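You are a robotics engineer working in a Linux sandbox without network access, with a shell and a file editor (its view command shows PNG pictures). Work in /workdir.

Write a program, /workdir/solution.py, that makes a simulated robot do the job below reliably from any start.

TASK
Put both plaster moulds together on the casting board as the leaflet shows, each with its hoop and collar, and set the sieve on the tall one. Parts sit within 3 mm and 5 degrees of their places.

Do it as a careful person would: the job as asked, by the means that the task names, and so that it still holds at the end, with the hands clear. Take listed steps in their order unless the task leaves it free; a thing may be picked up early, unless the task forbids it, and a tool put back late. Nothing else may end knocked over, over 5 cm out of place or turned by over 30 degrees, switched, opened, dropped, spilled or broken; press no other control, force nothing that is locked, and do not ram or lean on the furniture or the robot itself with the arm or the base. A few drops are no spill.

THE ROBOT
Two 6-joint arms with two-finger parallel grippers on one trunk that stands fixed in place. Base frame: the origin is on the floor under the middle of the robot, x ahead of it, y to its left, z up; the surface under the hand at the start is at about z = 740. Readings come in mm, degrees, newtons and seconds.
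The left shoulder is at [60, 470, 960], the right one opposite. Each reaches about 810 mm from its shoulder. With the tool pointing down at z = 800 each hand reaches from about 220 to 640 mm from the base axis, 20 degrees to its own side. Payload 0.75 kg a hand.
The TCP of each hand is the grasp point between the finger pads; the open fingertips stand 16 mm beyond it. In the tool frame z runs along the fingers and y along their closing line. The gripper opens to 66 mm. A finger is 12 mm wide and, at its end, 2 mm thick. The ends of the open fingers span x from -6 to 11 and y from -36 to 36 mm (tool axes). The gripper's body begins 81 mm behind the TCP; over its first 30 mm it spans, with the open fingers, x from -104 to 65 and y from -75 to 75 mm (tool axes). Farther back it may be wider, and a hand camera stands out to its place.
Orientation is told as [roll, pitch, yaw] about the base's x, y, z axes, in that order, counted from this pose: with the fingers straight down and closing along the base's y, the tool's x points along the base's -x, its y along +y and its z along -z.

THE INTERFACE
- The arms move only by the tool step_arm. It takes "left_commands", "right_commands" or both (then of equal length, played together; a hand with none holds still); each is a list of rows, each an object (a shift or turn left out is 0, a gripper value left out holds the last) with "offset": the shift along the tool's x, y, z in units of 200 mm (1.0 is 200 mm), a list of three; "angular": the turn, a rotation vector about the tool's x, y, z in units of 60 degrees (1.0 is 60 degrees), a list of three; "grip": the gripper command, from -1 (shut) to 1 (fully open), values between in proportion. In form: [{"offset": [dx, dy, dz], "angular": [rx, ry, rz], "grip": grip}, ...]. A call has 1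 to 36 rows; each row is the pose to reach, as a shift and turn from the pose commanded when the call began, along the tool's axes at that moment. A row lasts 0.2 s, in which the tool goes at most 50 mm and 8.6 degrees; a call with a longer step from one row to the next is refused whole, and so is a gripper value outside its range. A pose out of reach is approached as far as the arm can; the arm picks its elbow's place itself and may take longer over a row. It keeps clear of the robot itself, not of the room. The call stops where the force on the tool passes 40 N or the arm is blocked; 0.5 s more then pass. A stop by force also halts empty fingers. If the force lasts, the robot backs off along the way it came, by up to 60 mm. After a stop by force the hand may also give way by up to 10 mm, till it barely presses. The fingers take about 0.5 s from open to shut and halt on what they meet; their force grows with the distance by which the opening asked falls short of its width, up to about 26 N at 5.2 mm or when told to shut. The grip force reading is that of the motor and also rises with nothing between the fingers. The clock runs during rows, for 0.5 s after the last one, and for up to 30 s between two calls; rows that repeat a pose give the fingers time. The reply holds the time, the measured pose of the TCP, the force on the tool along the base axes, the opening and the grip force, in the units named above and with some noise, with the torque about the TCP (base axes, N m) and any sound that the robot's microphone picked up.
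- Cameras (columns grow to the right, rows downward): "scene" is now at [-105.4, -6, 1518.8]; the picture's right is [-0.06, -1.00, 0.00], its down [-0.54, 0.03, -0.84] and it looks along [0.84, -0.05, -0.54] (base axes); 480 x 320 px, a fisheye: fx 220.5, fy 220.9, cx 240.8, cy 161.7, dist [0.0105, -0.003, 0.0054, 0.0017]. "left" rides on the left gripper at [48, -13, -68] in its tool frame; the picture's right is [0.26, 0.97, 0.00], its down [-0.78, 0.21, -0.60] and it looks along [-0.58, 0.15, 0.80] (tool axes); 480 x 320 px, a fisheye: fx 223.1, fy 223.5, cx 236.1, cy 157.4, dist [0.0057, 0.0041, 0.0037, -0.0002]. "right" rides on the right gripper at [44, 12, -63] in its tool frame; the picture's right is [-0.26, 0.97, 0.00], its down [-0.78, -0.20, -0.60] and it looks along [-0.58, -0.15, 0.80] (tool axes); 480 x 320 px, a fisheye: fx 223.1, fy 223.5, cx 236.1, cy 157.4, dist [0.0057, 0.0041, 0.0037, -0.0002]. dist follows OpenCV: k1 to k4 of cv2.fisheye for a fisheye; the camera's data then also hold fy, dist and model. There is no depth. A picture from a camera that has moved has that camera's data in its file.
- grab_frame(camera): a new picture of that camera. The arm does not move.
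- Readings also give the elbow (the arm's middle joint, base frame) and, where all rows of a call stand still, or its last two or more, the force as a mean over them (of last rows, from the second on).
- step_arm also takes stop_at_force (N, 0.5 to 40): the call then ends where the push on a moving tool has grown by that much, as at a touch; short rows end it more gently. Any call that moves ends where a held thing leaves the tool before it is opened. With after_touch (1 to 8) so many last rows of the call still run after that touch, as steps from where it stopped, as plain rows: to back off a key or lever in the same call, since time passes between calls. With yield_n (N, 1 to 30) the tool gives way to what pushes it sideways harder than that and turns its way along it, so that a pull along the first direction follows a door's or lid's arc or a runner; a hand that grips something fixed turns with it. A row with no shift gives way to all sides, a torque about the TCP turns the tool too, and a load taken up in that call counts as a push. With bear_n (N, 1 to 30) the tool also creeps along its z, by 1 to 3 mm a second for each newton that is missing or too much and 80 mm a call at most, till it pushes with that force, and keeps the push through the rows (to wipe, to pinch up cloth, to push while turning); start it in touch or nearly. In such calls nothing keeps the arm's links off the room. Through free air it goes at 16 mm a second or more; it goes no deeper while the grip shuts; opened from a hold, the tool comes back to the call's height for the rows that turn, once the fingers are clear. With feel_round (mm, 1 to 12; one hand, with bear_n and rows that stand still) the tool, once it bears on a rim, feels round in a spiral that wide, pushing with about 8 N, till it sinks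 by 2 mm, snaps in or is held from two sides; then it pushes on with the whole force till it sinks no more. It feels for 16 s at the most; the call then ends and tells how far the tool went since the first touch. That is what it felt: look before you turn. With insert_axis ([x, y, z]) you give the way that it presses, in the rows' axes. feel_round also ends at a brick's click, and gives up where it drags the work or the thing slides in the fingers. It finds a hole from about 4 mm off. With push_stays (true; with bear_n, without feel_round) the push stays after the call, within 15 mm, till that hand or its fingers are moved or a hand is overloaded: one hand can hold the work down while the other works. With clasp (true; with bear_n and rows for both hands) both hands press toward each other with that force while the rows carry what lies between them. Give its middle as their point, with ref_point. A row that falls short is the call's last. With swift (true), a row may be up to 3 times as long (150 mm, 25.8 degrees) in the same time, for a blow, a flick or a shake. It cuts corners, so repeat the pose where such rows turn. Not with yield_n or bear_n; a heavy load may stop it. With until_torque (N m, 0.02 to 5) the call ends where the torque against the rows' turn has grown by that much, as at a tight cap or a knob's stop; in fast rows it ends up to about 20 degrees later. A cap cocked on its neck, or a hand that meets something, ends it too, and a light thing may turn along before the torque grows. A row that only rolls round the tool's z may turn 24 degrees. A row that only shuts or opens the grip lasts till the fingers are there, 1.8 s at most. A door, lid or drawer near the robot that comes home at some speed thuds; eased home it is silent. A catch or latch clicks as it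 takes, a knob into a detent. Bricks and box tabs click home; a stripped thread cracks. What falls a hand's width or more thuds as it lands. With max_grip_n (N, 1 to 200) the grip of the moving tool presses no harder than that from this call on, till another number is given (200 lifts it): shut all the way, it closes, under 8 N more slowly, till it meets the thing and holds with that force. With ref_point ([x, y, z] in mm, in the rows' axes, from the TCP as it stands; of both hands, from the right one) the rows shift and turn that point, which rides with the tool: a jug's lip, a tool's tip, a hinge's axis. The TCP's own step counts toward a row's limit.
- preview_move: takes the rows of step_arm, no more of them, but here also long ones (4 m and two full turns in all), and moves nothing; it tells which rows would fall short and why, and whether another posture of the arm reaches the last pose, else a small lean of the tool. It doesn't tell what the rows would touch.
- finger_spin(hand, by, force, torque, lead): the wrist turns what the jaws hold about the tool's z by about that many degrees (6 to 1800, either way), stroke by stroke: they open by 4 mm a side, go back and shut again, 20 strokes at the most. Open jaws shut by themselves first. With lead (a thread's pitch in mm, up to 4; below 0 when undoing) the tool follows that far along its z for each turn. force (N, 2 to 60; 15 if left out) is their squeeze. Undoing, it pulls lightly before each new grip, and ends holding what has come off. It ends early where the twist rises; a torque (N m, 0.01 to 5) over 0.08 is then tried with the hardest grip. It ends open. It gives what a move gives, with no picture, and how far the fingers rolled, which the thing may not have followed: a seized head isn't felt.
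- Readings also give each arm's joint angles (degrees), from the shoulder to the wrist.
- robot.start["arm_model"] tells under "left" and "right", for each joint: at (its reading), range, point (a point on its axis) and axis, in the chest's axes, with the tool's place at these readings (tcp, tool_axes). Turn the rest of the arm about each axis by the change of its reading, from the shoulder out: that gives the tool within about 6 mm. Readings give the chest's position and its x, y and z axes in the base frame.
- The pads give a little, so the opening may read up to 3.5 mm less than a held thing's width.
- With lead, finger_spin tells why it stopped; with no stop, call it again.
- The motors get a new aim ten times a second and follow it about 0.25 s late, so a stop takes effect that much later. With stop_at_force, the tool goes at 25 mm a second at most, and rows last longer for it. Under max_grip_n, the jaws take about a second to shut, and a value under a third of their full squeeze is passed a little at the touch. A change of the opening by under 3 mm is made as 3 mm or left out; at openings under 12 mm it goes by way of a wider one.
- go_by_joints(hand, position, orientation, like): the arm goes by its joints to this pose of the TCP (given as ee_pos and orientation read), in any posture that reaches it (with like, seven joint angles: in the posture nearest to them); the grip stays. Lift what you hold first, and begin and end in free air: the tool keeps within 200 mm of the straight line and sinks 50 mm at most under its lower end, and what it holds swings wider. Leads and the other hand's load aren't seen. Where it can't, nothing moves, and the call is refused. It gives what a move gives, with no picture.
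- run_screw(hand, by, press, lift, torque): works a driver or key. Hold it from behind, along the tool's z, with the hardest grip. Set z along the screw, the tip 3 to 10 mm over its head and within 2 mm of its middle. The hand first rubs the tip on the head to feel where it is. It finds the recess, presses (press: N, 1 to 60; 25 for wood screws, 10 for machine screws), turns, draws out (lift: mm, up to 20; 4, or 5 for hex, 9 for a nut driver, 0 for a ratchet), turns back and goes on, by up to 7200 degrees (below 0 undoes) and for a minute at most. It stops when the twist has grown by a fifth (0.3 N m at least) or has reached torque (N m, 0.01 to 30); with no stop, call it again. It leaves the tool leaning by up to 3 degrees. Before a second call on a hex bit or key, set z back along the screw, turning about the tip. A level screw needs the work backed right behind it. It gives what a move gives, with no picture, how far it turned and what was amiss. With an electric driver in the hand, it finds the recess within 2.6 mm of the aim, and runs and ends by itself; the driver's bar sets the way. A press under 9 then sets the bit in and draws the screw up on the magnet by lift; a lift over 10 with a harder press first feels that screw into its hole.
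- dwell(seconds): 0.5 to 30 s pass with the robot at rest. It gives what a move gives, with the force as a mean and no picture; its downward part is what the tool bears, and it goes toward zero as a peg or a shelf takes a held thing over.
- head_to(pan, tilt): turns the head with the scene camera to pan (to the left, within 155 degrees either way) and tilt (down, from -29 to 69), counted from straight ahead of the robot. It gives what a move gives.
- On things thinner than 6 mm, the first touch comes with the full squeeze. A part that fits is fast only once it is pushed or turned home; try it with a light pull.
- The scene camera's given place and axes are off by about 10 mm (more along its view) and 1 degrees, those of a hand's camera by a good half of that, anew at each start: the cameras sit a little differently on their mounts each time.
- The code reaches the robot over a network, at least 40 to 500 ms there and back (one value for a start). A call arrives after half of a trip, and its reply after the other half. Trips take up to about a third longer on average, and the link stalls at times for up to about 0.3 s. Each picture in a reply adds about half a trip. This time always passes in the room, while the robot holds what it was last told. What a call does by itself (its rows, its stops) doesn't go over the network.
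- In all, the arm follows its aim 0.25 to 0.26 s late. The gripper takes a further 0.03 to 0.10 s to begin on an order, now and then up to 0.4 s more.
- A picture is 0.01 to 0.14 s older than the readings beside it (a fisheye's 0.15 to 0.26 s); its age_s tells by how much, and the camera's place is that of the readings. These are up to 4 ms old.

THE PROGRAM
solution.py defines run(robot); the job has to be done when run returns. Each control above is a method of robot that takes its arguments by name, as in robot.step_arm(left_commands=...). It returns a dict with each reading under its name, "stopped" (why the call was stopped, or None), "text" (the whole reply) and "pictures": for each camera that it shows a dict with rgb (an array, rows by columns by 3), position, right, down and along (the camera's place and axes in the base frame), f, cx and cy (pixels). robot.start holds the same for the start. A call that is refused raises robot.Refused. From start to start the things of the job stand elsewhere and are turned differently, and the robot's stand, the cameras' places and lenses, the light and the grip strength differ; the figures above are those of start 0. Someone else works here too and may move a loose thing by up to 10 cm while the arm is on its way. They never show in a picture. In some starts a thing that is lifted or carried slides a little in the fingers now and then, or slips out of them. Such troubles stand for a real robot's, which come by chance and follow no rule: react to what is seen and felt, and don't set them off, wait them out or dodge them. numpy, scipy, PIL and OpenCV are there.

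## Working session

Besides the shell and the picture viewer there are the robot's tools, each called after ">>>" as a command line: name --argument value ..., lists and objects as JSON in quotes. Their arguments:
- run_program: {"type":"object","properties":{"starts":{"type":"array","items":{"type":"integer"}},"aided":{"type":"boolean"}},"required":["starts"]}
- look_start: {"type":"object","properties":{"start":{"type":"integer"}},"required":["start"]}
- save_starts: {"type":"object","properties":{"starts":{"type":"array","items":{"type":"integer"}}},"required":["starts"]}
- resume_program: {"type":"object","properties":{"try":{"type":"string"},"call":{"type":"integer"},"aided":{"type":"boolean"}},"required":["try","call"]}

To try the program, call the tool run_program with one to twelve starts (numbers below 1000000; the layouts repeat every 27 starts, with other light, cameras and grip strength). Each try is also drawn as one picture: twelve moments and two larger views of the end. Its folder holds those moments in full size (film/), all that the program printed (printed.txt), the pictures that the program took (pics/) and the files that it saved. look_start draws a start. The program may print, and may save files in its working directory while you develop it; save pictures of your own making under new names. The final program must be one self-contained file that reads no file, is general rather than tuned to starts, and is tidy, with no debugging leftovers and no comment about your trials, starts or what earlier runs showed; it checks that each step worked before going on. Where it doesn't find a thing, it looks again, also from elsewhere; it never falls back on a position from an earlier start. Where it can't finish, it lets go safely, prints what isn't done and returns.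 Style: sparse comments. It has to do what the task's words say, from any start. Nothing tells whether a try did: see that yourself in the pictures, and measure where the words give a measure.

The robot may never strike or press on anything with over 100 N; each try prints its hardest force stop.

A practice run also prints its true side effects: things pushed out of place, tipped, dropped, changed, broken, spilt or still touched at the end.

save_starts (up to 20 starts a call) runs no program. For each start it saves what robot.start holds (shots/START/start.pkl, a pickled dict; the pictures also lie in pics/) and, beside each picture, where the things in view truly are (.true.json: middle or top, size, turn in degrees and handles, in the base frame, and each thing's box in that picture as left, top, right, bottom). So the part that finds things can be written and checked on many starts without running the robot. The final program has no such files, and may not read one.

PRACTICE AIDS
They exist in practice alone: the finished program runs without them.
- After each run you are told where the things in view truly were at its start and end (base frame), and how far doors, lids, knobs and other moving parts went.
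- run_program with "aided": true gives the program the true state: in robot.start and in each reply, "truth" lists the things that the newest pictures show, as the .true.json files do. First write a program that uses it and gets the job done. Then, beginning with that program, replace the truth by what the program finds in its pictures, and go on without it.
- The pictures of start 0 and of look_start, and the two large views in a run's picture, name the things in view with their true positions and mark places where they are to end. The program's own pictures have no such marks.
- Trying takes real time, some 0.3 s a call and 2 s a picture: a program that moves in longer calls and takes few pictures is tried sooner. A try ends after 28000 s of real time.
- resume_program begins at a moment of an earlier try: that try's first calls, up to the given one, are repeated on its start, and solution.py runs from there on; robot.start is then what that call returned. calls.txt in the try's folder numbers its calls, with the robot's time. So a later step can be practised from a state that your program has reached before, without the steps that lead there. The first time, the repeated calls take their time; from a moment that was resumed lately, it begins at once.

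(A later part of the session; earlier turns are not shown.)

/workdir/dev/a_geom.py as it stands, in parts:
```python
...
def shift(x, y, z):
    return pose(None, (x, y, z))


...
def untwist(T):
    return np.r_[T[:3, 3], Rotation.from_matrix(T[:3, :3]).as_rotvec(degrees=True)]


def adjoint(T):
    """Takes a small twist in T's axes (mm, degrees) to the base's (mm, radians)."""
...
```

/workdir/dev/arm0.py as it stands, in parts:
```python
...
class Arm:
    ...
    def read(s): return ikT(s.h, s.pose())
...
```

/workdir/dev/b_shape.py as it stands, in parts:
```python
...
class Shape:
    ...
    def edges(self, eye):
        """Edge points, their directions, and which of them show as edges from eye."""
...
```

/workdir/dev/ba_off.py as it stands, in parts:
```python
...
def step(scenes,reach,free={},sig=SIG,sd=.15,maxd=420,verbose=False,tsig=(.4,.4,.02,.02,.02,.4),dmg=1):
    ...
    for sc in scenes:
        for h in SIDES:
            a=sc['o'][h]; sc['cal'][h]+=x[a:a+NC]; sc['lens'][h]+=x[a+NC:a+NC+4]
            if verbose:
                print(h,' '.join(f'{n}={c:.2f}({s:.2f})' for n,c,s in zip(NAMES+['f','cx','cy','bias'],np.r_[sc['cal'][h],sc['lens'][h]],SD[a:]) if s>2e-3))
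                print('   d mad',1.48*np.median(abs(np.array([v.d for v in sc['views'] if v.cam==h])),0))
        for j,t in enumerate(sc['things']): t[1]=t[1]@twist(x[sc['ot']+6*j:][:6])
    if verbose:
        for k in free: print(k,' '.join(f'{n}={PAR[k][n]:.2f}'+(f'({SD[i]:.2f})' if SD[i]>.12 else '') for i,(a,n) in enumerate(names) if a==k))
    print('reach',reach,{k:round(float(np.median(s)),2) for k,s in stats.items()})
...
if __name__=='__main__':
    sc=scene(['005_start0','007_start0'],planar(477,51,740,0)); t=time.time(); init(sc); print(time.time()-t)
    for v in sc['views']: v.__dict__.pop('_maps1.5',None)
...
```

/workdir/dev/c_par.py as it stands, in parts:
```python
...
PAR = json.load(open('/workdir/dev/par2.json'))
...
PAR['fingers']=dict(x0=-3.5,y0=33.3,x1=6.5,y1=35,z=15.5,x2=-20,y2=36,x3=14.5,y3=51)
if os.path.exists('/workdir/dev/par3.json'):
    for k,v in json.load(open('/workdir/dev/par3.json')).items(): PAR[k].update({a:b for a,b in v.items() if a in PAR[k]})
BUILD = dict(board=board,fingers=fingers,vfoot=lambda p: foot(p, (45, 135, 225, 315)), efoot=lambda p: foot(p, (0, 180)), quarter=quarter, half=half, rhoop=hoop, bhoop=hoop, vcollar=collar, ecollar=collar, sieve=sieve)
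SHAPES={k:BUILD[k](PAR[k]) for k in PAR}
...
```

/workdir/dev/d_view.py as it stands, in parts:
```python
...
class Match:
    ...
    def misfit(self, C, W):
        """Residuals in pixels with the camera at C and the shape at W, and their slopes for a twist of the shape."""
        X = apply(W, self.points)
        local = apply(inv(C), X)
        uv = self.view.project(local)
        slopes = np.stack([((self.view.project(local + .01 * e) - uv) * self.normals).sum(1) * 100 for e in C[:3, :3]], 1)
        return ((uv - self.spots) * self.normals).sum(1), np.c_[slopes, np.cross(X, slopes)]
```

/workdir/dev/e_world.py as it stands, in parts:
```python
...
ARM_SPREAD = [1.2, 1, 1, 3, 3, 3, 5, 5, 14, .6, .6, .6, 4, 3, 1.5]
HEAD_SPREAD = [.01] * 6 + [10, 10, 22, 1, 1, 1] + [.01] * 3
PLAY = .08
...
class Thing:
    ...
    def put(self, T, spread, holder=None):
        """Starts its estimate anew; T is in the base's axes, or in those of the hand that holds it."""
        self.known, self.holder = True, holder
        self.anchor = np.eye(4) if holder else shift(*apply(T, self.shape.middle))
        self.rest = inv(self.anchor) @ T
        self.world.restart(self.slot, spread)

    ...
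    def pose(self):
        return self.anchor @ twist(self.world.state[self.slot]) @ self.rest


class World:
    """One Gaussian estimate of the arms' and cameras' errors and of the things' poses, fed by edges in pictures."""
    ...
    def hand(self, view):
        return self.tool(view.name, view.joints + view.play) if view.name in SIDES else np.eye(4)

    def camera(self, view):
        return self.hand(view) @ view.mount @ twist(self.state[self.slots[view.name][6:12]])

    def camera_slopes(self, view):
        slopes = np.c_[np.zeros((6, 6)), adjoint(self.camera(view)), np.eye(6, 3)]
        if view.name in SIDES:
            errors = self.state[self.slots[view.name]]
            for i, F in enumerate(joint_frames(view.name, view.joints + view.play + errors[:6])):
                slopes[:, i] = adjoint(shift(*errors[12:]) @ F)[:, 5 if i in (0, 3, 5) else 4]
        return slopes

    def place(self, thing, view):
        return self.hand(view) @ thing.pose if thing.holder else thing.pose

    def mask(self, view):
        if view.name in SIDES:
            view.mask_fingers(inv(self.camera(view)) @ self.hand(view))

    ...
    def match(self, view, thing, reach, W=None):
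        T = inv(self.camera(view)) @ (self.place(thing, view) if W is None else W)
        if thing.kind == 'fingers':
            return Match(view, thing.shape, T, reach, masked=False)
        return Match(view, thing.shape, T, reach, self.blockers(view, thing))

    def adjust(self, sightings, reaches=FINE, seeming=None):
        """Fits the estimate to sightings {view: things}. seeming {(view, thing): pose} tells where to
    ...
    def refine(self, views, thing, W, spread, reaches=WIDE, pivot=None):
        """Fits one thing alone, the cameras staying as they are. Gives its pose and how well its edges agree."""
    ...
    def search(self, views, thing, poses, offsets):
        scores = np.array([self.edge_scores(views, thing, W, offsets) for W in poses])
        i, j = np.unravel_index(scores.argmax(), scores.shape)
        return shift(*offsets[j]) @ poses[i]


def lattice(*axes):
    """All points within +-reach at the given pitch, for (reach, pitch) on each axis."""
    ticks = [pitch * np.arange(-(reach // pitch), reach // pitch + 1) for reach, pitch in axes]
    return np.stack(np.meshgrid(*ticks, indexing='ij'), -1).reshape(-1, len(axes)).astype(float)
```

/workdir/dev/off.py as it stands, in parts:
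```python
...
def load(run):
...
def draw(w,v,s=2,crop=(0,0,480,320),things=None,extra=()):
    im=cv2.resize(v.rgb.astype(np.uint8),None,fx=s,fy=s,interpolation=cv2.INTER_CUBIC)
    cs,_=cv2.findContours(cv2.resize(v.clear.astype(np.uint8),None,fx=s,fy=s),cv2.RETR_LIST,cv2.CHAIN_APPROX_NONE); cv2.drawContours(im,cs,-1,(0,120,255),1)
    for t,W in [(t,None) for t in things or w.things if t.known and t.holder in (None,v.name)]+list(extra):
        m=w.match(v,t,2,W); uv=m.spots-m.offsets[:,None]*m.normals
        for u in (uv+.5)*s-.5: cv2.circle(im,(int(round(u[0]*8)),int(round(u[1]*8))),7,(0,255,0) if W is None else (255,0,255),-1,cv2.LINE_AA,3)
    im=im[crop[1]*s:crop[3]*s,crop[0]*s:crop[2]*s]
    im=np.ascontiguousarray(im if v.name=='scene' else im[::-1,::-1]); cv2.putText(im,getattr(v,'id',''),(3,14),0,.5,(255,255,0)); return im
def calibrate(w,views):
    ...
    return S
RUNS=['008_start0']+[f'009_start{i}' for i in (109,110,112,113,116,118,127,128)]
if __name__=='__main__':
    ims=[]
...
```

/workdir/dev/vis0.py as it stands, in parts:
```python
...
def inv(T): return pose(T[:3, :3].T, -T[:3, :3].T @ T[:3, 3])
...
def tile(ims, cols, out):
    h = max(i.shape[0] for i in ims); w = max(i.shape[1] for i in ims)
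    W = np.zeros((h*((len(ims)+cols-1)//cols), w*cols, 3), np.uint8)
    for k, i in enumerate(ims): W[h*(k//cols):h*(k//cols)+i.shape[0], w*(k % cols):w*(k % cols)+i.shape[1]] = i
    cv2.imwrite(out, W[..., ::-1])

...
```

```bash
cd /workdir/dev; cat > off2.py <<'E'
from off import *
import c_par, e_world
def sight(w,views,maxd=450):
    return {v:[t for t in w.things if t.known and (t.holder==v.name and v.width>64 or not t.holder and (v.name=='scene' or np.linalg.norm(t.pose[:3,3]-w.camera(v)[:3,3])<maxd))] for v in views}
def setup(runs):
    views,truth=load(runs[0]); views=views[:17]; w=World(['board','fingers','fingers']+[k for k,_ in truth]); calibrate(w,views)
    w.cov[:45,:45]=np.diag(np.square(np.r_[ARM_SPREAD,ARM_SPREAD,HEAD_SPREAD])); w.mean[:45]=0; w.cov[:45,45:]=0; w.cov[45:,:45]=0
    for t,(k,T) in zip(w.things[3:],truth): t.put(T,(.4,.4,.02,.02,.02,.01 if k in('vcollar','ecollar','sieve') else .4))
    seem={}
    for v in views:
        for t in sight(w,[v])[v]:
            if t.holder: continue
            W=w.search([v],t,[t.pose],lattice((21,1.5),(21,1.5),(0,1)) if v.name!='scene' else lattice((36,3),(36,3),(0,1))); W,q=w.refine([v],t,W,(4,4,4,1,1,1),(3,2,2))
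            if q>.5: seem[v,t]=W
    S={v:[t for t in w.things if (v,t) in seem] for v in views}
    w.adjust(S,(2,3,2),seem); w.adjust(sight(w,views),(4,3,2))
    for r in runs[1:]:
        views+=[v for v in load(r)[0] if v.name!='scene']
    for v in views: w.mask(v)
    w.adjust(sight(w,views),(3,2))
    for v in views: v.oriented=None
    return w,views
def shape_step(scenes,free,reach):
    names=[(k,n) for k in free for n in free[k]]; Sd={}; NS=len(names)
    for k,n in names:
        for e in (.02,-.02,.004,-.004):
            s=BUILD[k]({**PAR[k],n:PAR[k][n]+e}); o=SHAPES[k]
            if (len(s.sharp),len(s.rounded),len(s.walls))==(len(o.sharp),len(o.rounded),len(o.walls)): Sd[k,n]=(s,e); break
    HS=np.eye(NS)/.7**2; gS=np.zeros(NS); back=[]; stats={}
    for w,views in scenes:
        n=len(w.state); N=n+NS; H=np.zeros((N,N)); g=np.zeros(N); P=np.linalg.inv(w.cov); H[:n,:n]=P; g[:n]=P@(w.state-w.mean); pl=[]
        for v,ts in sight(w,views).items():
            A=np.zeros((N+6,N+6)); b=np.zeros(N+6); C=w.camera(v); sl=w.camera_slopes(v)
            for t in ts:
                m=w.match(v,t,reach)
                if m.seen<8: continue
                W=w.place(t,v); r,rows=m.misfit(C,W); cam=-rows@sl
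                if t.holder: cam[:,:6]=cam[:,12:]=0
                pv=w.hand(v) if t.holder else t.anchor; eye=(inv(W)@C)[:3,3]
                sh=[i for i,a in enumerate(names) if a[0]==t.kind and a in Sd and v.name!='scene']
                Js=[((Sd[names[i]][0].edges(eye)[0][m.index]-m.points)@W[:3,:3].T*rows[:,:3]).sum(1)/Sd[names[i]][1] for i in sh]
                J=np.c_[cam,rows@adjoint(pv@shift(*w.state[t.slot[:3]])),np.array(Js).reshape(-1,len(r)).T,cam[:,:6]]
                ix=np.r_[w.slots[v.name],t.slot,n+np.array(sh,int),N+np.arange(6)]
                A[np.ix_(ix,ix)]+=J.T@(J*m.weights[:,None]); b[ix]+=J.T@(m.weights*r)
                if v.name!='scene': stats.setdefault(t.kind,[]).append(m.agreed/m.seen)
            K=np.linalg.inv(A[N:,N:]+np.eye(6)/PLAY**2); pull=b[N:]+v.play/PLAY**2
            H+=A[:N,:N]-A[:N,N:]@K@A[N:,:N]; g+=b[:N]-A[:N,N:]@K@pull; pl.append((v,K@pull,K@A[N:,:N]))
        K=np.linalg.inv(H[:n,:n]); HS+=H[n:,n:]-H[n:,:n]@K@H[:n,n:]; gS+=g[n:]-H[n:,:n]@K@g[:n]; back.append((w,K@g[:n],K@H[:n,n:],pl))
    Cov=np.linalg.inv(HS); x=-Cov@gS
    for (k,n),d in zip(names,x): PAR[k][n]+=float(d)
    for k in free: SHAPES[k]=BUILD[k](PAR[k])
    for w,a,B,pl in back:
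        st=-a-B@x; w.state+=st
        for v,o,c in pl: v.play=v.play-o-c@np.r_[st,x]
        for t in w.things: t.shape=SHAPES[t.kind]
    print(reach,{k:round(float(np.median(s)),2) for k,s in stats.items()})
    return {a:s for a,s in zip(names,np.sqrt(np.diag(Cov)))}
def report(scenes,SD):
    for k in PAR: print(k,' '.join(f'{n}={PAR[k][n]:.2f}'+(f'({SD[k,n]:.2f})' if SD[k,n]>.15 else '') for n in PAR[k] if (k,n) in SD))
    for w,views in scenes:
        print(views[0].id,untwist(w.things[0].pose)[[0,1,5]])
        for h in SIDES: print('  ',w.state[w.slots[h]],np.std([v.play for v in views if v.name==h],0).mean().round(3))
if __name__=='__main__':
    scenes=[setup(['008_start0','005_start0','007_start0'])]+[setup([r]) for r in RUNS[1:]]
    for r in (5,4,3,3,2): shape_step(scenes,{k:list(PAR[k]) for k in ('board','fingers')},r)
    free={k:[n for n in PAR[k] if not (k=='vcollar' and n=='H')] for k in PAR}
    for r in (3,2,2,2,2): SD=shape_step(scenes,free,r)
    report(scenes,SD); json.dump(PAR,open('par3.json','w')); pickle.dump(scenes,open('../tmp/scenes.pkl','wb'))
E
time python3 off2.py | grep -v "^q "
```

```text
5 {'board': 0.64, 'fingers': 0.41, 'vfoot': 0.7, 'quarter': 0.64, 'vcollar': 0.57, 'half': 0.54, 'ecollar': 0.61, 'sieve': 0.75, 'rhoop': 0.65, 'efoot': 0.61, 'bhoop': 0.69}
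4 {'board': 0.69, 'fingers': 0.52, 'vfoot': 0.73, 'quarter': 0.67, 'vcollar': 0.59, 'half': 0.6, 'ecollar': 0.64, 'sieve': 0.81, 'rhoop': 0.68, 'efoot': 0.64, 'bhoop': 0.74}
3 {'board': 0.74, 'fingers': 0.56, 'vfoot': 0.75, 'quarter': 0.69, 'vcollar': 0.61, 'half': 0.65, 'ecollar': 0.66, 'sieve': 0.84, 'rhoop': 0.72, 'efoot': 0.68, 'bhoop': 0.78}
3 {'board': 0.75, 'fingers': 0.61, 'vfoot': 0.76, 'quarter': 0.7, 'vcollar': 0.61, 'half': 0.66, 'ecollar': 0.67, 'sieve': 0.85, 'rhoop': 0.73, 'efoot': 0.69, 'bhoop': 0.79}
2 {'board': 0.77, 'fingers': 0.74, 'vfoot': 0.77, 'quarter': 0.71, 'vcollar': 0.63, 'half': 0.68, 'ecollar': 0.7, 'sieve': 0.86, 'rhoop': 0.75, 'efoot': 0.71, 'bhoop': 0.8}
3 {'board': 0.78, 'fingers': 0.85, 'vfoot': 0.76, 'quarter': 0.71, 'vcollar': 0.61, 'half': 0.67, 'ecollar': 0.69, 'sieve': 0.86, 'rhoop': 0.74, 'efoot': 0.72, 'bhoop': 0.79}
2 {'board': 0.8, 'fingers': 0.92, 'vfoot': 0.78, 'quarter': 0.72, 'vcollar': 0.69, 'half': 0.69, 'ecollar': 0.72, 'sieve': 0.88, 'rhoop': 0.75, 'efoot': 0.74, 'bhoop': 0.81}
2 {'board': 0.83, 'fingers': 0.94, 'vfoot': 0.78, 'quarter': 0.72, 'vcollar': 0.72, 'half': 0.69, 'ecollar': 0.72, 'sieve': 0.88, 'rhoop': 0.77, 'efoot': 0.74, 'bhoop': 0.81}
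2 {'board': 0.84, 'fingers': 0.95, 'vfoot': 0.78, 'quarter': 0.73, 'vcollar': 0.74, 'half': 0.69, 'ecollar': 0.72, 'sieve': 0.89, 'rhoop': 0.76, 'efoot': 0.74, 'bhoop': 0.82}
2 {'board': 0.85, 'fingers': 0.95, 'vfoot': 0.78, 'quarter': 0.73, 'vcollar': 0.75, 'half': 0.7, 'ecollar': 0.72, 'sieve': 0.88, 'rhoop': 0.77, 'efoot': 0.74, 'bhoop': 0.82}
board a=79.70 b=154.70 H=14.62 f=-0.31 w=4.23 z0=16.30 z1=24.08 g=1.94 yv=70.13 ye=-79.94 v=63.90 lv=41.13 ex=47.90 ey=56.91 lx=29.97 ly=36.28
vfoot a=59.10 b=59.14 H=31.59 zs=23.15 zf=15.12 rb=21.82 cb=2.76 hb=3.35 rr=50.39 cr=2.08 hr=3.40 rw=2.17 z0=0.45
efoot a=52.11 b=43.12 H=31.73 zs=23.24 zf=15.34 rb=13.85 cb=2.73 hb=3.44 rr=37.19 cr=2.17 hr=3.18 rw=1.42 z0=0.49
quarter rb=22.32 R=48.99 z0=6.39 zs=57.97 r=44.40 zc=93.64(0.16) rt=41.55 H=99.97 rc=25.58 cc=2.10 hc=3.09 zb=93.01 rn=17.62 rm=13.87 zn=85.67(0.16) r0=21.52 r1=28.27 r2=32.62 r3=34.63 r4=33.12 r5=29.85 zk=16.12 rm2=16.92
half rb=14.50 R=36.14 z0=6.66 zs=29.69 r=32.50 zc=53.05(0.23) rt=29.72 H=59.76 rc=21.59 cc=2.08 hc=2.99 zb=53.00 rn=21.50 r0=19.10 r1=18.19 r2=15.27(0.17) r3=10.73(0.23) zk=22.61 rk=9.76
rhoop ri=44.97 ro=48.29 H=15.47 w=5.56 L=68.75 z0=0.55(0.19) z1=14.48 f=-0.47(0.33)
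bhoop ri=32.96 ro=36.38 H=15.46 w=5.80 L=56.83 z0=0.01 z1=14.93 f=0.66(0.21)
vcollar ri=15.90 rs=24.96(0.70) zs=6.38 R=40.57 hR=2.21 cR=0.90 rc=25.34 cc=0.12 hc=6.66 zb=23.11 rj=17.64
ecollar ri=17.15 rs=21.20 zs=5.92 R=28.60 H=23.48 hR=2.03 cR=1.00 rc=20.52 cc=1.52 hc=3.00 zb=16.70 rj=18.88
sieve rs=22.98 zs=6.10 R=29.20 H=33.66 ri=25.67 zb=8.56 rm=20.39 zm=7.00(0.70)
fingers x0=-1.55 y0=32.67 x1=8.57 y1=32.81 z=14.81(0.29) x2=-16.92(0.23) y2=36.74 x3=15.70 y3=47.75(0.23)
008_start0.0 [474.95  49.89   0.04]
   [ 0.73  0.01 -0.04 -2.28 -2.2   4.3   3.15  2.68 11.44  0.04 -0.35  0.03 -8.12  1.02 -0.42] 0.055
   [ -0.94  -0.09  -0.18   3.51  -1.76   3.53  -0.18  -2.87 -20.93  -0.2   -0.44  -0.03  -7.55  -4.28  -0.82] 0.073
009_start109.0 [524.97  50.09   0.05]
   [ 0.48  0.08 -0.69 -2.01 -0.32 -4.74 -4.93  3.36 -1.52  0.34  0.69 -0.44 -5.03  2.79 -2.47] 0.051
   [-1.84 -0.11 -0.17  6.93 -1.39  2.46 -1.6   1.95 -1.02  0.24  0.44  0.38 -4.49 -5.75 -4.63] 0.077
009_start110.0 [474.95  50.02  -0.02]
   [-0.69  0.27 -0.22  2.48  0.03  1.1  -6.01  3.94  5.23  0.21  0.56 -0.08 -1.1  -2.03 -0.24] 0.038
   [ 0.7   0.27 -0.3  -2.4   0.41 -2.18  7.19 -0.06  3.16  0.25 -0.18 -0.06  0.15  2.4  -0.39] 0.033
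009_start112.0 [525.29 -49.82   0.08]
   [ 0.49 -0.1  -0.64 -1.57  0.78  2.27 -5.2   4.07 -4.25  0.29  0.26  0.15 -0.55  1.17 -3.96] 0.07
   [ 1.35  0.31 -0.7  -4.74 -0.78  2.98  1.43  1.87  3.47 -0.25 -0.15  0.75 -6.8   4.73 -2.88] 0.111
009_start113.0 [574.76  -0.15   0.02]
   [ 0.46 -0.11 -0.16 -1.04 -0.57  1.08  3.04 -1.85  2.01  0.33  0.68 -0.04 -3.44  0.27 -2.08] 0.057
   [-0.39  0.11 -0.66  0.92  2.36  2.5   4.37 -2.97  7.53  0.43 -0.14  0.42  4.34 -0.73 -2.19] 0.109
009_start116.0 [575.15  50.12   0.04]
   [ -0.15  -0.09  -0.1    0.74   1.67  -3.16   1.77  -1.   -14.59   0.07  -0.49  -0.12   5.56  -0.65  -1.84] 0.038
   [ 0.31  0.33 -0.3  -1.05 -2.26 -2.18 -6.14  2.51 -0.7   0.05 -0.81  0.37 -9.34  0.63  0.32] 0.044
009_start118.0 [475.06   0.11   0.05]
   [ 0.11  0.06 -0.34 -0.08  0.59 -5.81 -1.58  4.98  2.38 -0.16  0.33 -0.62  0.19 -0.42 -1.55] 0.051
   [-1.33 -0.05 -0.41  4.5   1.11 -0.98  2.6   3.18  0.56 -0.93 -0.19 -0.2   0.46 -3.86 -1.56] 0.069
009_start127.0 [475.45 -50.07   0.05]
   [ -1.16   0.26  -0.36   3.57  -0.9   -3.65  -4.71   3.58 -11.87   0.42   0.46  -0.15  -3.39  -3.82  -8.  ] 0.197
   [-0.69 -0.58 -0.44  2.7   2.15 -1.43  0.19  0.1   1.42  0.37 -0.94  0.91  6.44 -1.67 -6.69] 0.254
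009_start128.0 [474.9  -50.05   0.01]
   [-0.39  0.29 -0.43  1.53 -0.34  1.81 -0.91  2.27  2.2  -0.31  0.29 -0.64 -3.36 -0.48 -0.57] 0.039
   [-2.14 -0.19 -0.07  6.5  -1.27 -1.12  4.11  2.74  4.35 -0.13 -0.96  1.8  -4.62 -3.84 -2.16] 0.054
real	2m52.732s
user	4m3.840s
sys	0m1.698s
```

```bash
cd /workdir/dev
cat > t9.py <<'E'
from off2 import *
scenes=pickle.load(open('../tmp/scenes.pkl','rb'))
for w,views in scenes:
    S=sight(w,views[:17]); a=[]
    for v in S:
        m=[w.match(v,t,2) for t in S[v]]; a.append(sum(x.agreed for x in m)/sum(x.seen for x in m))
    print(views[0].id,np.array(a))
    print('   sd',np.sqrt(np.diag(w.posterior))[:30])
w,views=scenes[7]; print(np.array([v.play for v in views[1:]]))
tile([draw(w,views[i],2) for i in (1,7,9,15)],2,'../tmp/a.png')
E
python3 t9.py
```

```text
008_start0.0 [0.7  0.87 0.85 0.87 0.86 0.84 0.81 0.79 0.8  0.85 0.81 0.82 0.77 0.79 0.78 0.8  0.84]
   sd [0.03 0.03 0.04 0.02 0.03 0.03 0.05 0.09 0.11 0.01 0.02 0.02 0.23 0.21 0.22 0.03 0.05 0.04 0.02 0.03 0.04 0.07 0.1  0.12 0.01 0.03 0.03 0.27 0.23 0.29]
009_start109.0 [0.75 0.77 0.8  0.83 0.74 0.81 0.79 0.73 0.73 0.79 0.81 0.78 0.72 0.76 0.76 0.83 0.79]
   sd [0.07 0.14 0.24 0.05 0.21 0.09 0.15 0.19 0.23 0.04 0.06 0.04 0.66 0.52 1.16 0.09 0.16 0.26 0.05 0.22 0.1  0.15 0.19 0.23 0.05 0.07 0.04 0.74 0.59 1.18]
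009_start110.0 [0.67 0.84 0.83 0.83 0.77 0.78 0.74 0.74 0.73 0.88 0.82 0.88 0.79 0.82 0.77 0.81 0.78]
   sd [0.08 0.14 0.24 0.05 0.21 0.09 0.14 0.19 0.22 0.04 0.06 0.03 0.66 0.52 1.16 0.08 0.15 0.26 0.06 0.22 0.13 0.17 0.2  0.24 0.05 0.08 0.06 0.74 0.58 1.18]
009_start112.0 [0.78 0.74 0.8  0.81 0.81 0.82 0.67 0.75 0.79 0.8  0.81 0.85 0.81 0.85 0.82 0.79 0.76]
   sd [0.09 0.15 0.26 0.05 0.22 0.1  0.14 0.19 0.22 0.05 0.06 0.04 0.72 0.55 1.17 0.08 0.15 0.24 0.05 0.21 0.1  0.13 0.19 0.21 0.04 0.06 0.04 0.7  0.54 1.16]
009_start113.0 [0.71 0.78 0.77 0.85 0.74 0.83 0.78 0.75 0.78 0.7  0.69 0.76 0.73 0.72 0.77 0.76 0.69]
   sd [0.08 0.14 0.23 0.05 0.2  0.1  0.14 0.18 0.22 0.04 0.06 0.04 0.69 0.52 1.14 0.09 0.18 0.27 0.05 0.22 0.11 0.15 0.19 0.22 0.05 0.07 0.04 0.82 0.61 1.22]
009_start116.0 [0.71 0.82 0.79 0.82 0.8  0.85 0.75 0.7  0.77 0.82 0.78 0.89 0.84 0.83 0.85 0.84 0.81]
   sd [0.08 0.15 0.25 0.05 0.22 0.11 0.17 0.19 0.23 0.04 0.07 0.04 0.72 0.55 1.2  0.09 0.17 0.26 0.06 0.21 0.12 0.16 0.19 0.22 0.05 0.07 0.06 0.76 0.6  1.18]
009_start118.0 [0.76 0.84 0.82 0.86 0.83 0.75 0.74 0.78 0.79 0.79 0.82 0.88 0.75 0.8  0.72 0.84 0.79]
   sd [0.08 0.14 0.25 0.05 0.22 0.1  0.15 0.19 0.21 0.05 0.06 0.03 0.71 0.53 1.16 0.08 0.15 0.25 0.05 0.22 0.1  0.15 0.2  0.22 0.05 0.06 0.04 0.69 0.57 1.15]
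009_start127.0 [0.74 0.81 0.76 0.78 0.7  0.68 0.59 0.63 0.67 0.79 0.75 0.79 0.63 0.8  0.69 0.69 0.72]
   sd [0.09 0.15 0.26 0.06 0.22 0.12 0.18 0.22 0.29 0.05 0.07 0.06 0.78 0.54 1.2  0.08 0.15 0.26 0.05 0.23 0.14 0.22 0.23 0.31 0.05 0.09 0.08 0.7  0.58 1.19]
009_start128.0 [0.72 0.88 0.83 0.82 0.8  0.82 0.79 0.84 0.84 0.83 0.8  0.81 0.8  0.78 0.78 0.78 0.79]
   sd [0.08 0.13 0.24 0.05 0.21 0.1  0.14 0.18 0.22 0.04 0.06 0.04 0.69 0.53 1.14 0.08 0.14 0.24 0.05 0.22 0.11 0.15 0.2  0.22 0.05 0.07 0.06 0.68 0.54 1.15]
[[ 0.13  0.05  0.06  0.15 -0.02  0.27]
 [ 0.04  0.13 -0.17 -0.23 -0.15 -0.44]
 [ 0.12 -0.    0.05 -0.18  0.07 -0.38]
 [-0.11  0.11  0.06  0.34 -0.12  0.53]
 [-0.26 -0.1   0.15 -0.03  0.26  0.09]
 [ 0.03  0.05 -0.41  0.04 -0.47 -0.09]
 [-0.04 -0.2   0.35 -0.09  0.52  0.08]
 [ 0.08 -0.03 -0.09  0.01 -0.08 -0.06]
 [-0.46 -0.15 -0.04 -0.29 -0.   -0.23]
 [-0.18  0.1  -0.07  0.34  0.    0.51]
 [-0.37 -0.11  0.14  0.32  0.23  0.63]
 [ 0.34  0.09 -0.26 -0.28 -0.47 -0.72]
 [ 0.51  0.03  0.22  0.2   0.29 -0.06]
 [ 0.14 -0.02 -0.26 -0.12 -0.32 -0.13]
 [ 0.12 -0.06  0.32 -0.01  0.41 -0.08]
 [-0.12  0.1  -0.05 -0.15 -0.14  0.07]]
```

View /workdir/tmp/a.png

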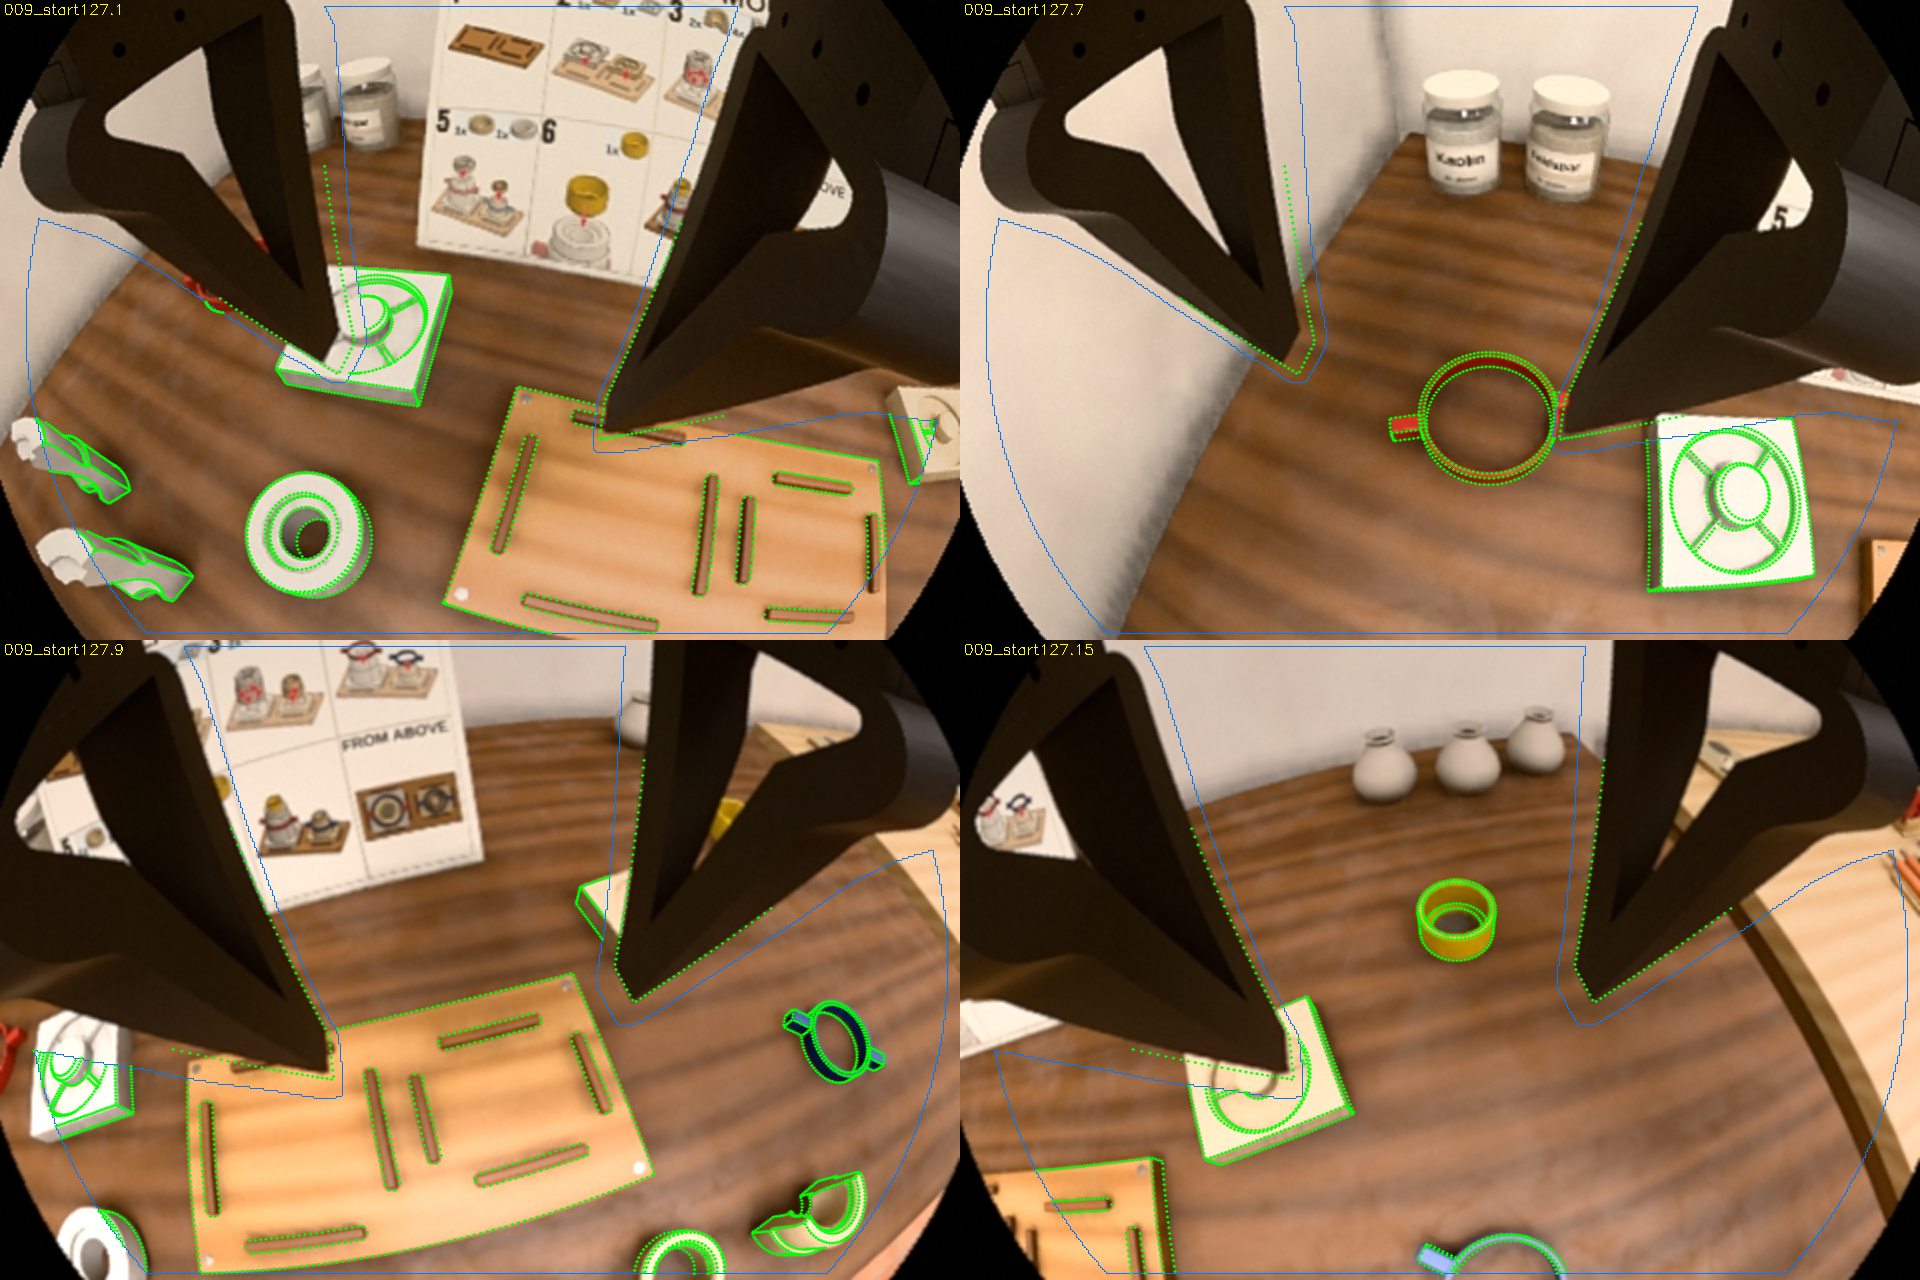

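```bash
cd /workdir/dev; python3 - <<'E'
import json
P=json.load(open('par3.json'))
for k in ('board','rhoop','bhoop'): P[k]['f']=0.0
json.dump(P,open('par3.json','w'))
s=open('off2.py').read()
s=s.replace("for r in (5,4,3,3,2): shape_step(scenes,{k:list(PAR[k]) for k in ('board','fingers')},r)\n    free={k:[n for n in PAR[k] if not (k=='vcollar' and n=='H')] for k in PAR}\n    for r in (3,2,2,2,2)",
"free={k:[n for n in PAR[k] if not (k=='vcollar' and n=='H') and n!='f'] for k in PAR}\n    for r in (6,5,4,3,3,2,2,2,2)")
open('off2.py','w').write(s)
E
time python3 off2.py
```

```text
q [0.79 0.86 0.95 0.88 0.96 0.91 0.94 0.55 0.61] board [482.11  48.7   -0.42] [0.83 0.95 0.89 0.98 0.91 0.52 0.65]
q [0.82 0.89 0.85 0.8  0.96 0.91 0.59 0.5  0.54] board [523.72  38.45  -0.51] [0.86 0.89 0.81 0.98 0.66 0.55 0.53]
q [0.8  0.9  0.94 0.85 0.94 0.89 0.95 0.66 0.94] board [475.78  48.89  -0.12] [0.84 0.96 0.87 0.96 0.96 0.79 0.94]
q [0.78 0.91 0.8  0.82 0.9  0.92 0.8  0.8  0.92] board [530.21 -51.09   0.65] [0.81 0.83 0.84 0.92 0.81 0.8  0.93]
q [0.75 0.89 0.85 0.76 0.93 0.89 0.78 0.68 0.87] board [573.65  -5.42  -0.68] [0.79 0.87 0.78 0.96 0.8  0.69 0.87]
q [0.77 0.9  0.87 0.58 0.95 0.91 0.84 0.76 0.95] board [575.47  56.42   0.79] [0.81 0.89 0.83 0.97 0.86 0.78 0.97]
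q [0.71 0.9  0.94 0.85 0.94 0.88 0.93 0.68 0.94] board [477.03   3.78   0.07] [0.78 0.95 0.86 0.96 0.95 0.86 0.95]
q [0.81 0.89 0.96 0.87 0.92 0.9  0.95 0.85 0.96] board [475.02 -50.76  -0.36] [0.84 0.95 0.87 0.92 0.87 0.85 0.96]
q [0.78 0.91 0.95 0.88 0.94 0.91 0.77 0.56 0.72] board [483.1  -47.91   0.35] [0.82 0.97 0.9  0.96 0.83 0.63 0.74]
6 {'board': 0.8, 'fingers': 0.95, 'vfoot': 0.69, 'quarter': 0.63, 'vcollar': 0.68, 'half': 0.55, 'ecollar': 0.63, 'sieve': 0.78, 'rhoop': 0.61, 'efoot': 0.63, 'bhoop': 0.66}
5 {'board': 0.81, 'fingers': 0.95, 'vfoot': 0.71, 'quarter': 0.66, 'vcollar': 0.72, 'half': 0.6, 'ecollar': 0.65, 'sieve': 0.8, 'rhoop': 0.63, 'efoot': 0.64, 'bhoop': 0.7}
4 {'board': 0.84, 'fingers': 0.95, 'vfoot': 0.72, 'quarter': 0.68, 'vcollar': 0.76, 'half': 0.63, 'ecollar': 0.69, 'sieve': 0.85, 'rhoop': 0.65, 'efoot': 0.68, 'bhoop': 0.73}
3 {'board': 0.85, 'fingers': 0.95, 'vfoot': 0.75, 'quarter': 0.7, 'vcollar': 0.79, 'half': 0.67, 'ecollar': 0.72, 'sieve': 0.87, 'rhoop': 0.69, 'efoot': 0.7, 'bhoop': 0.76}
3 {'board': 0.86, 'fingers': 0.95, 'vfoot': 0.76, 'quarter': 0.71, 'vcollar': 0.81, 'half': 0.69, 'ecollar': 0.73, 'sieve': 0.88, 'rhoop': 0.7, 'efoot': 0.71, 'bhoop': 0.78}
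2 {'board': 0.88, 'fingers': 0.95, 'vfoot': 0.78, 'quarter': 0.72, 'vcollar': 0.83, 'half': 0.7, 'ecollar': 0.75, 'sieve': 0.88, 'rhoop': 0.73, 'efoot': 0.72, 'bhoop': 0.8}
2 {'board': 0.87, 'fingers': 0.95, 'vfoot': 0.78, 'quarter': 0.72, 'vcollar': 0.84, 'half': 0.7, 'ecollar': 0.75, 'sieve': 0.89, 'rhoop': 0.74, 'efoot': 0.73, 'bhoop': 0.81}
2 {'board': 0.88, 'fingers': 0.95, 'vfoot': 0.79, 'quarter': 0.72, 'vcollar': 0.84, 'half': 0.7, 'ecollar': 0.75, 'sieve': 0.89, 'rhoop': 0.75, 'efoot': 0.73, 'bhoop': 0.81}
2 {'board': 0.88, 'fingers': 0.95, 'vfoot': 0.79, 'quarter': 0.72, 'vcollar': 0.84, 'half': 0.7, 'ecollar': 0.76, 'sieve': 0.89, 'rhoop': 0.75, 'efoot': 0.74, 'bhoop': 0.81}
board a=79.76 b=154.76 H=15.50 w=4.33 z0=16.38 z1=25.63 g=3.29 yv=70.14 ye=-79.93 v=63.91 lv=41.30 ex=47.89 ey=56.94 lx=30.12 ly=36.49
vfoot a=59.07 b=59.11 H=29.18 zs=24.03 zf=15.79 rb=21.78 cb=0.07 hb=0.12 rr=50.64 cr=1.76 hr=3.71 rw=1.71 z0=1.32
efoot a=52.14 b=43.13 H=28.97 zs=23.81 zf=15.65 rb=13.68 cb=-0.24 hb=0.33 rr=37.41 cr=1.92 hr=3.49 rw=1.81 z0=1.04
quarter rb=22.19 R=48.97 z0=4.41 zs=59.04 r=44.38 zc=94.74(0.16) rt=41.55 H=101.03 rc=25.59 cc=2.06 hc=3.11 zb=94.07 rn=17.60 rm=13.85 zn=86.79(0.16) r0=22.20 r1=28.93 r2=32.94 r3=34.55 r4=32.84 r5=29.09(0.15) zk=17.28 rm2=17.49
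half rb=14.40 R=36.14 z0=7.21 zs=30.43 r=32.50 zc=53.81(0.23) rt=29.72 H=60.49 rc=21.62 cc=2.03 hc=3.02 zb=53.70 rn=21.53 r0=18.99 r1=18.03 r2=14.90(0.17) r3=9.73 zk=24.23 rk=9.52
rhoop ri=45.04 ro=48.32 H=15.90 w=5.67 L=68.90 z0=0.82(0.17) z1=15.02
bhoop ri=33.01 ro=36.40 H=15.72 w=5.66 L=56.72 z0=0.49 z1=14.98
vcollar ri=16.31 rs=26.69(0.54) zs=7.76 R=40.55 hR=0.73 cR=-0.02 rc=25.46 cc=-0.06 hc=5.51 zb=24.40 rj=17.63
ecollar ri=17.39 rs=20.67 zs=6.44 R=28.66 H=22.46 hR=0.31 cR=-0.09 rc=20.36 cc=0.82 hc=1.14 zb=20.88 rj=19.62
sieve rs=22.11 zs=6.78 R=29.20 H=34.39 ri=25.68 zb=9.23 rm=20.39 zm=7.00(0.70)
fingers x0=-1.23 y0=32.61 x1=8.87 y1=32.76 z=14.62(0.29) x2=-16.62(0.23) y2=36.69 x3=15.94 y3=47.58(0.23)
008_start0.0 [474.92  50.01   0.03]
   [ 0.74  0.06  0.   -2.31 -2.22  4.32  3.16  2.65 11.39  0.08 -0.35  0.03 -7.71  0.89  1.26] 0.059
   [ -0.93  -0.01  -0.21   3.56  -1.79   3.52  -0.22  -2.84 -20.91  -0.15  -0.44  -0.04  -7.42  -4.48   0.56] 0.075
009_start109.0 [524.98  50.12   0.04]
   [ 0.48  0.12 -0.83 -2.03 -0.12 -4.74 -4.87  3.28 -1.64  0.35  0.7  -0.45 -4.54  2.67 -1.85] 0.052
   [-1.91 -0.22 -0.61  6.94 -0.86  1.87  0.    0.15  2.52  0.27  0.07  0.84 -5.12 -6.53 -3.1 ] 0.069
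009_start110.0 [474.94  50.11  -0.01]
   [-0.67  0.34 -0.45  2.46  0.22  1.12 -5.93  3.99  5.14  0.26  0.54 -0.08 -1.24 -1.84  0.04] 0.038
   [ 0.69  0.39 -0.54 -2.4   0.59 -2.19  7.09 -0.06  3.02  0.28 -0.15 -0.06  0.1   2.4   0.27] 0.031
009_start112.0 [525.19 -49.71   0.08]
   [ 0.52  0.01 -0.92 -1.58  1.05  2.27 -5.14  4.09 -4.35  0.32  0.25  0.15 -0.51  1.09 -3.3 ] 0.071
   [ 1.34  0.28 -0.8  -4.66 -0.63  2.94  1.36  1.79  3.34 -0.23 -0.15  0.75 -6.34  4.43 -2.84] 0.111
009_start113.0 [574.74  -0.05   0.02]
   [ 0.47 -0.16 -0.17 -1.04 -0.46  1.08  3.08 -1.86  1.88  0.35  0.69 -0.04 -2.93  0.03 -1.57] 0.056
   [-0.39  0.09 -0.77  0.93  2.51  2.51  4.31 -2.97  7.41  0.48 -0.13  0.43  4.61 -0.6  -2.19] 0.112
009_start116.0 [575.17  50.18   0.04]
   [ -0.13  -0.06  -0.28   0.73   1.89  -3.14   1.84  -1.04 -14.68   0.09  -0.5   -0.12   5.82  -0.89  -1.41] 0.035
   [ 0.32  0.36 -0.36 -1.03 -2.19 -2.16 -6.22  2.49 -0.82  0.08 -0.79  0.37 -9.    0.53  1.05] 0.044
009_start118.0 [475.07   0.2    0.06]
   [ 0.1   0.12 -0.49 -0.09  0.75 -5.83 -1.53  4.89  2.25 -0.16  0.33 -0.62  0.48 -0.39 -0.93] 0.05
   [-1.31 -0.03 -0.52  4.49  1.23 -0.93  2.52  3.18  0.45 -0.89 -0.17 -0.2   0.77 -3.95 -1.21] 0.071
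009_start127.0 [475.37 -50.05   0.06]
   [-1.06  0.32 -1.12  3.6  -0.2  -4.11 -5.33  3.57 -8.34  0.52  0.08  0.3  -5.83 -3.72 -7.34] 0.202
   [-0.63 -0.54  0.03  2.6   1.57  0.22 -2.06  4.57 -3.48  0.46  0.23 -0.28  6.   -1.4  -9.68] 0.256
009_start128.0 [474.88 -50.05   0.  ]
   [-0.37  0.41 -0.68  1.51 -0.12  1.83 -0.81  2.28  2.1  -0.26  0.27 -0.63 -3.28 -0.5   0.13] 0.041
   [-2.09 -0.29 -0.01  6.46 -1.32  0.68  2.72  3.27  5.08  0.02  0.16  0.45 -4.89 -4.33 -1.44] 0.058
real	2m49.036s
user	3m35.748s
sys	0m1.351s
```

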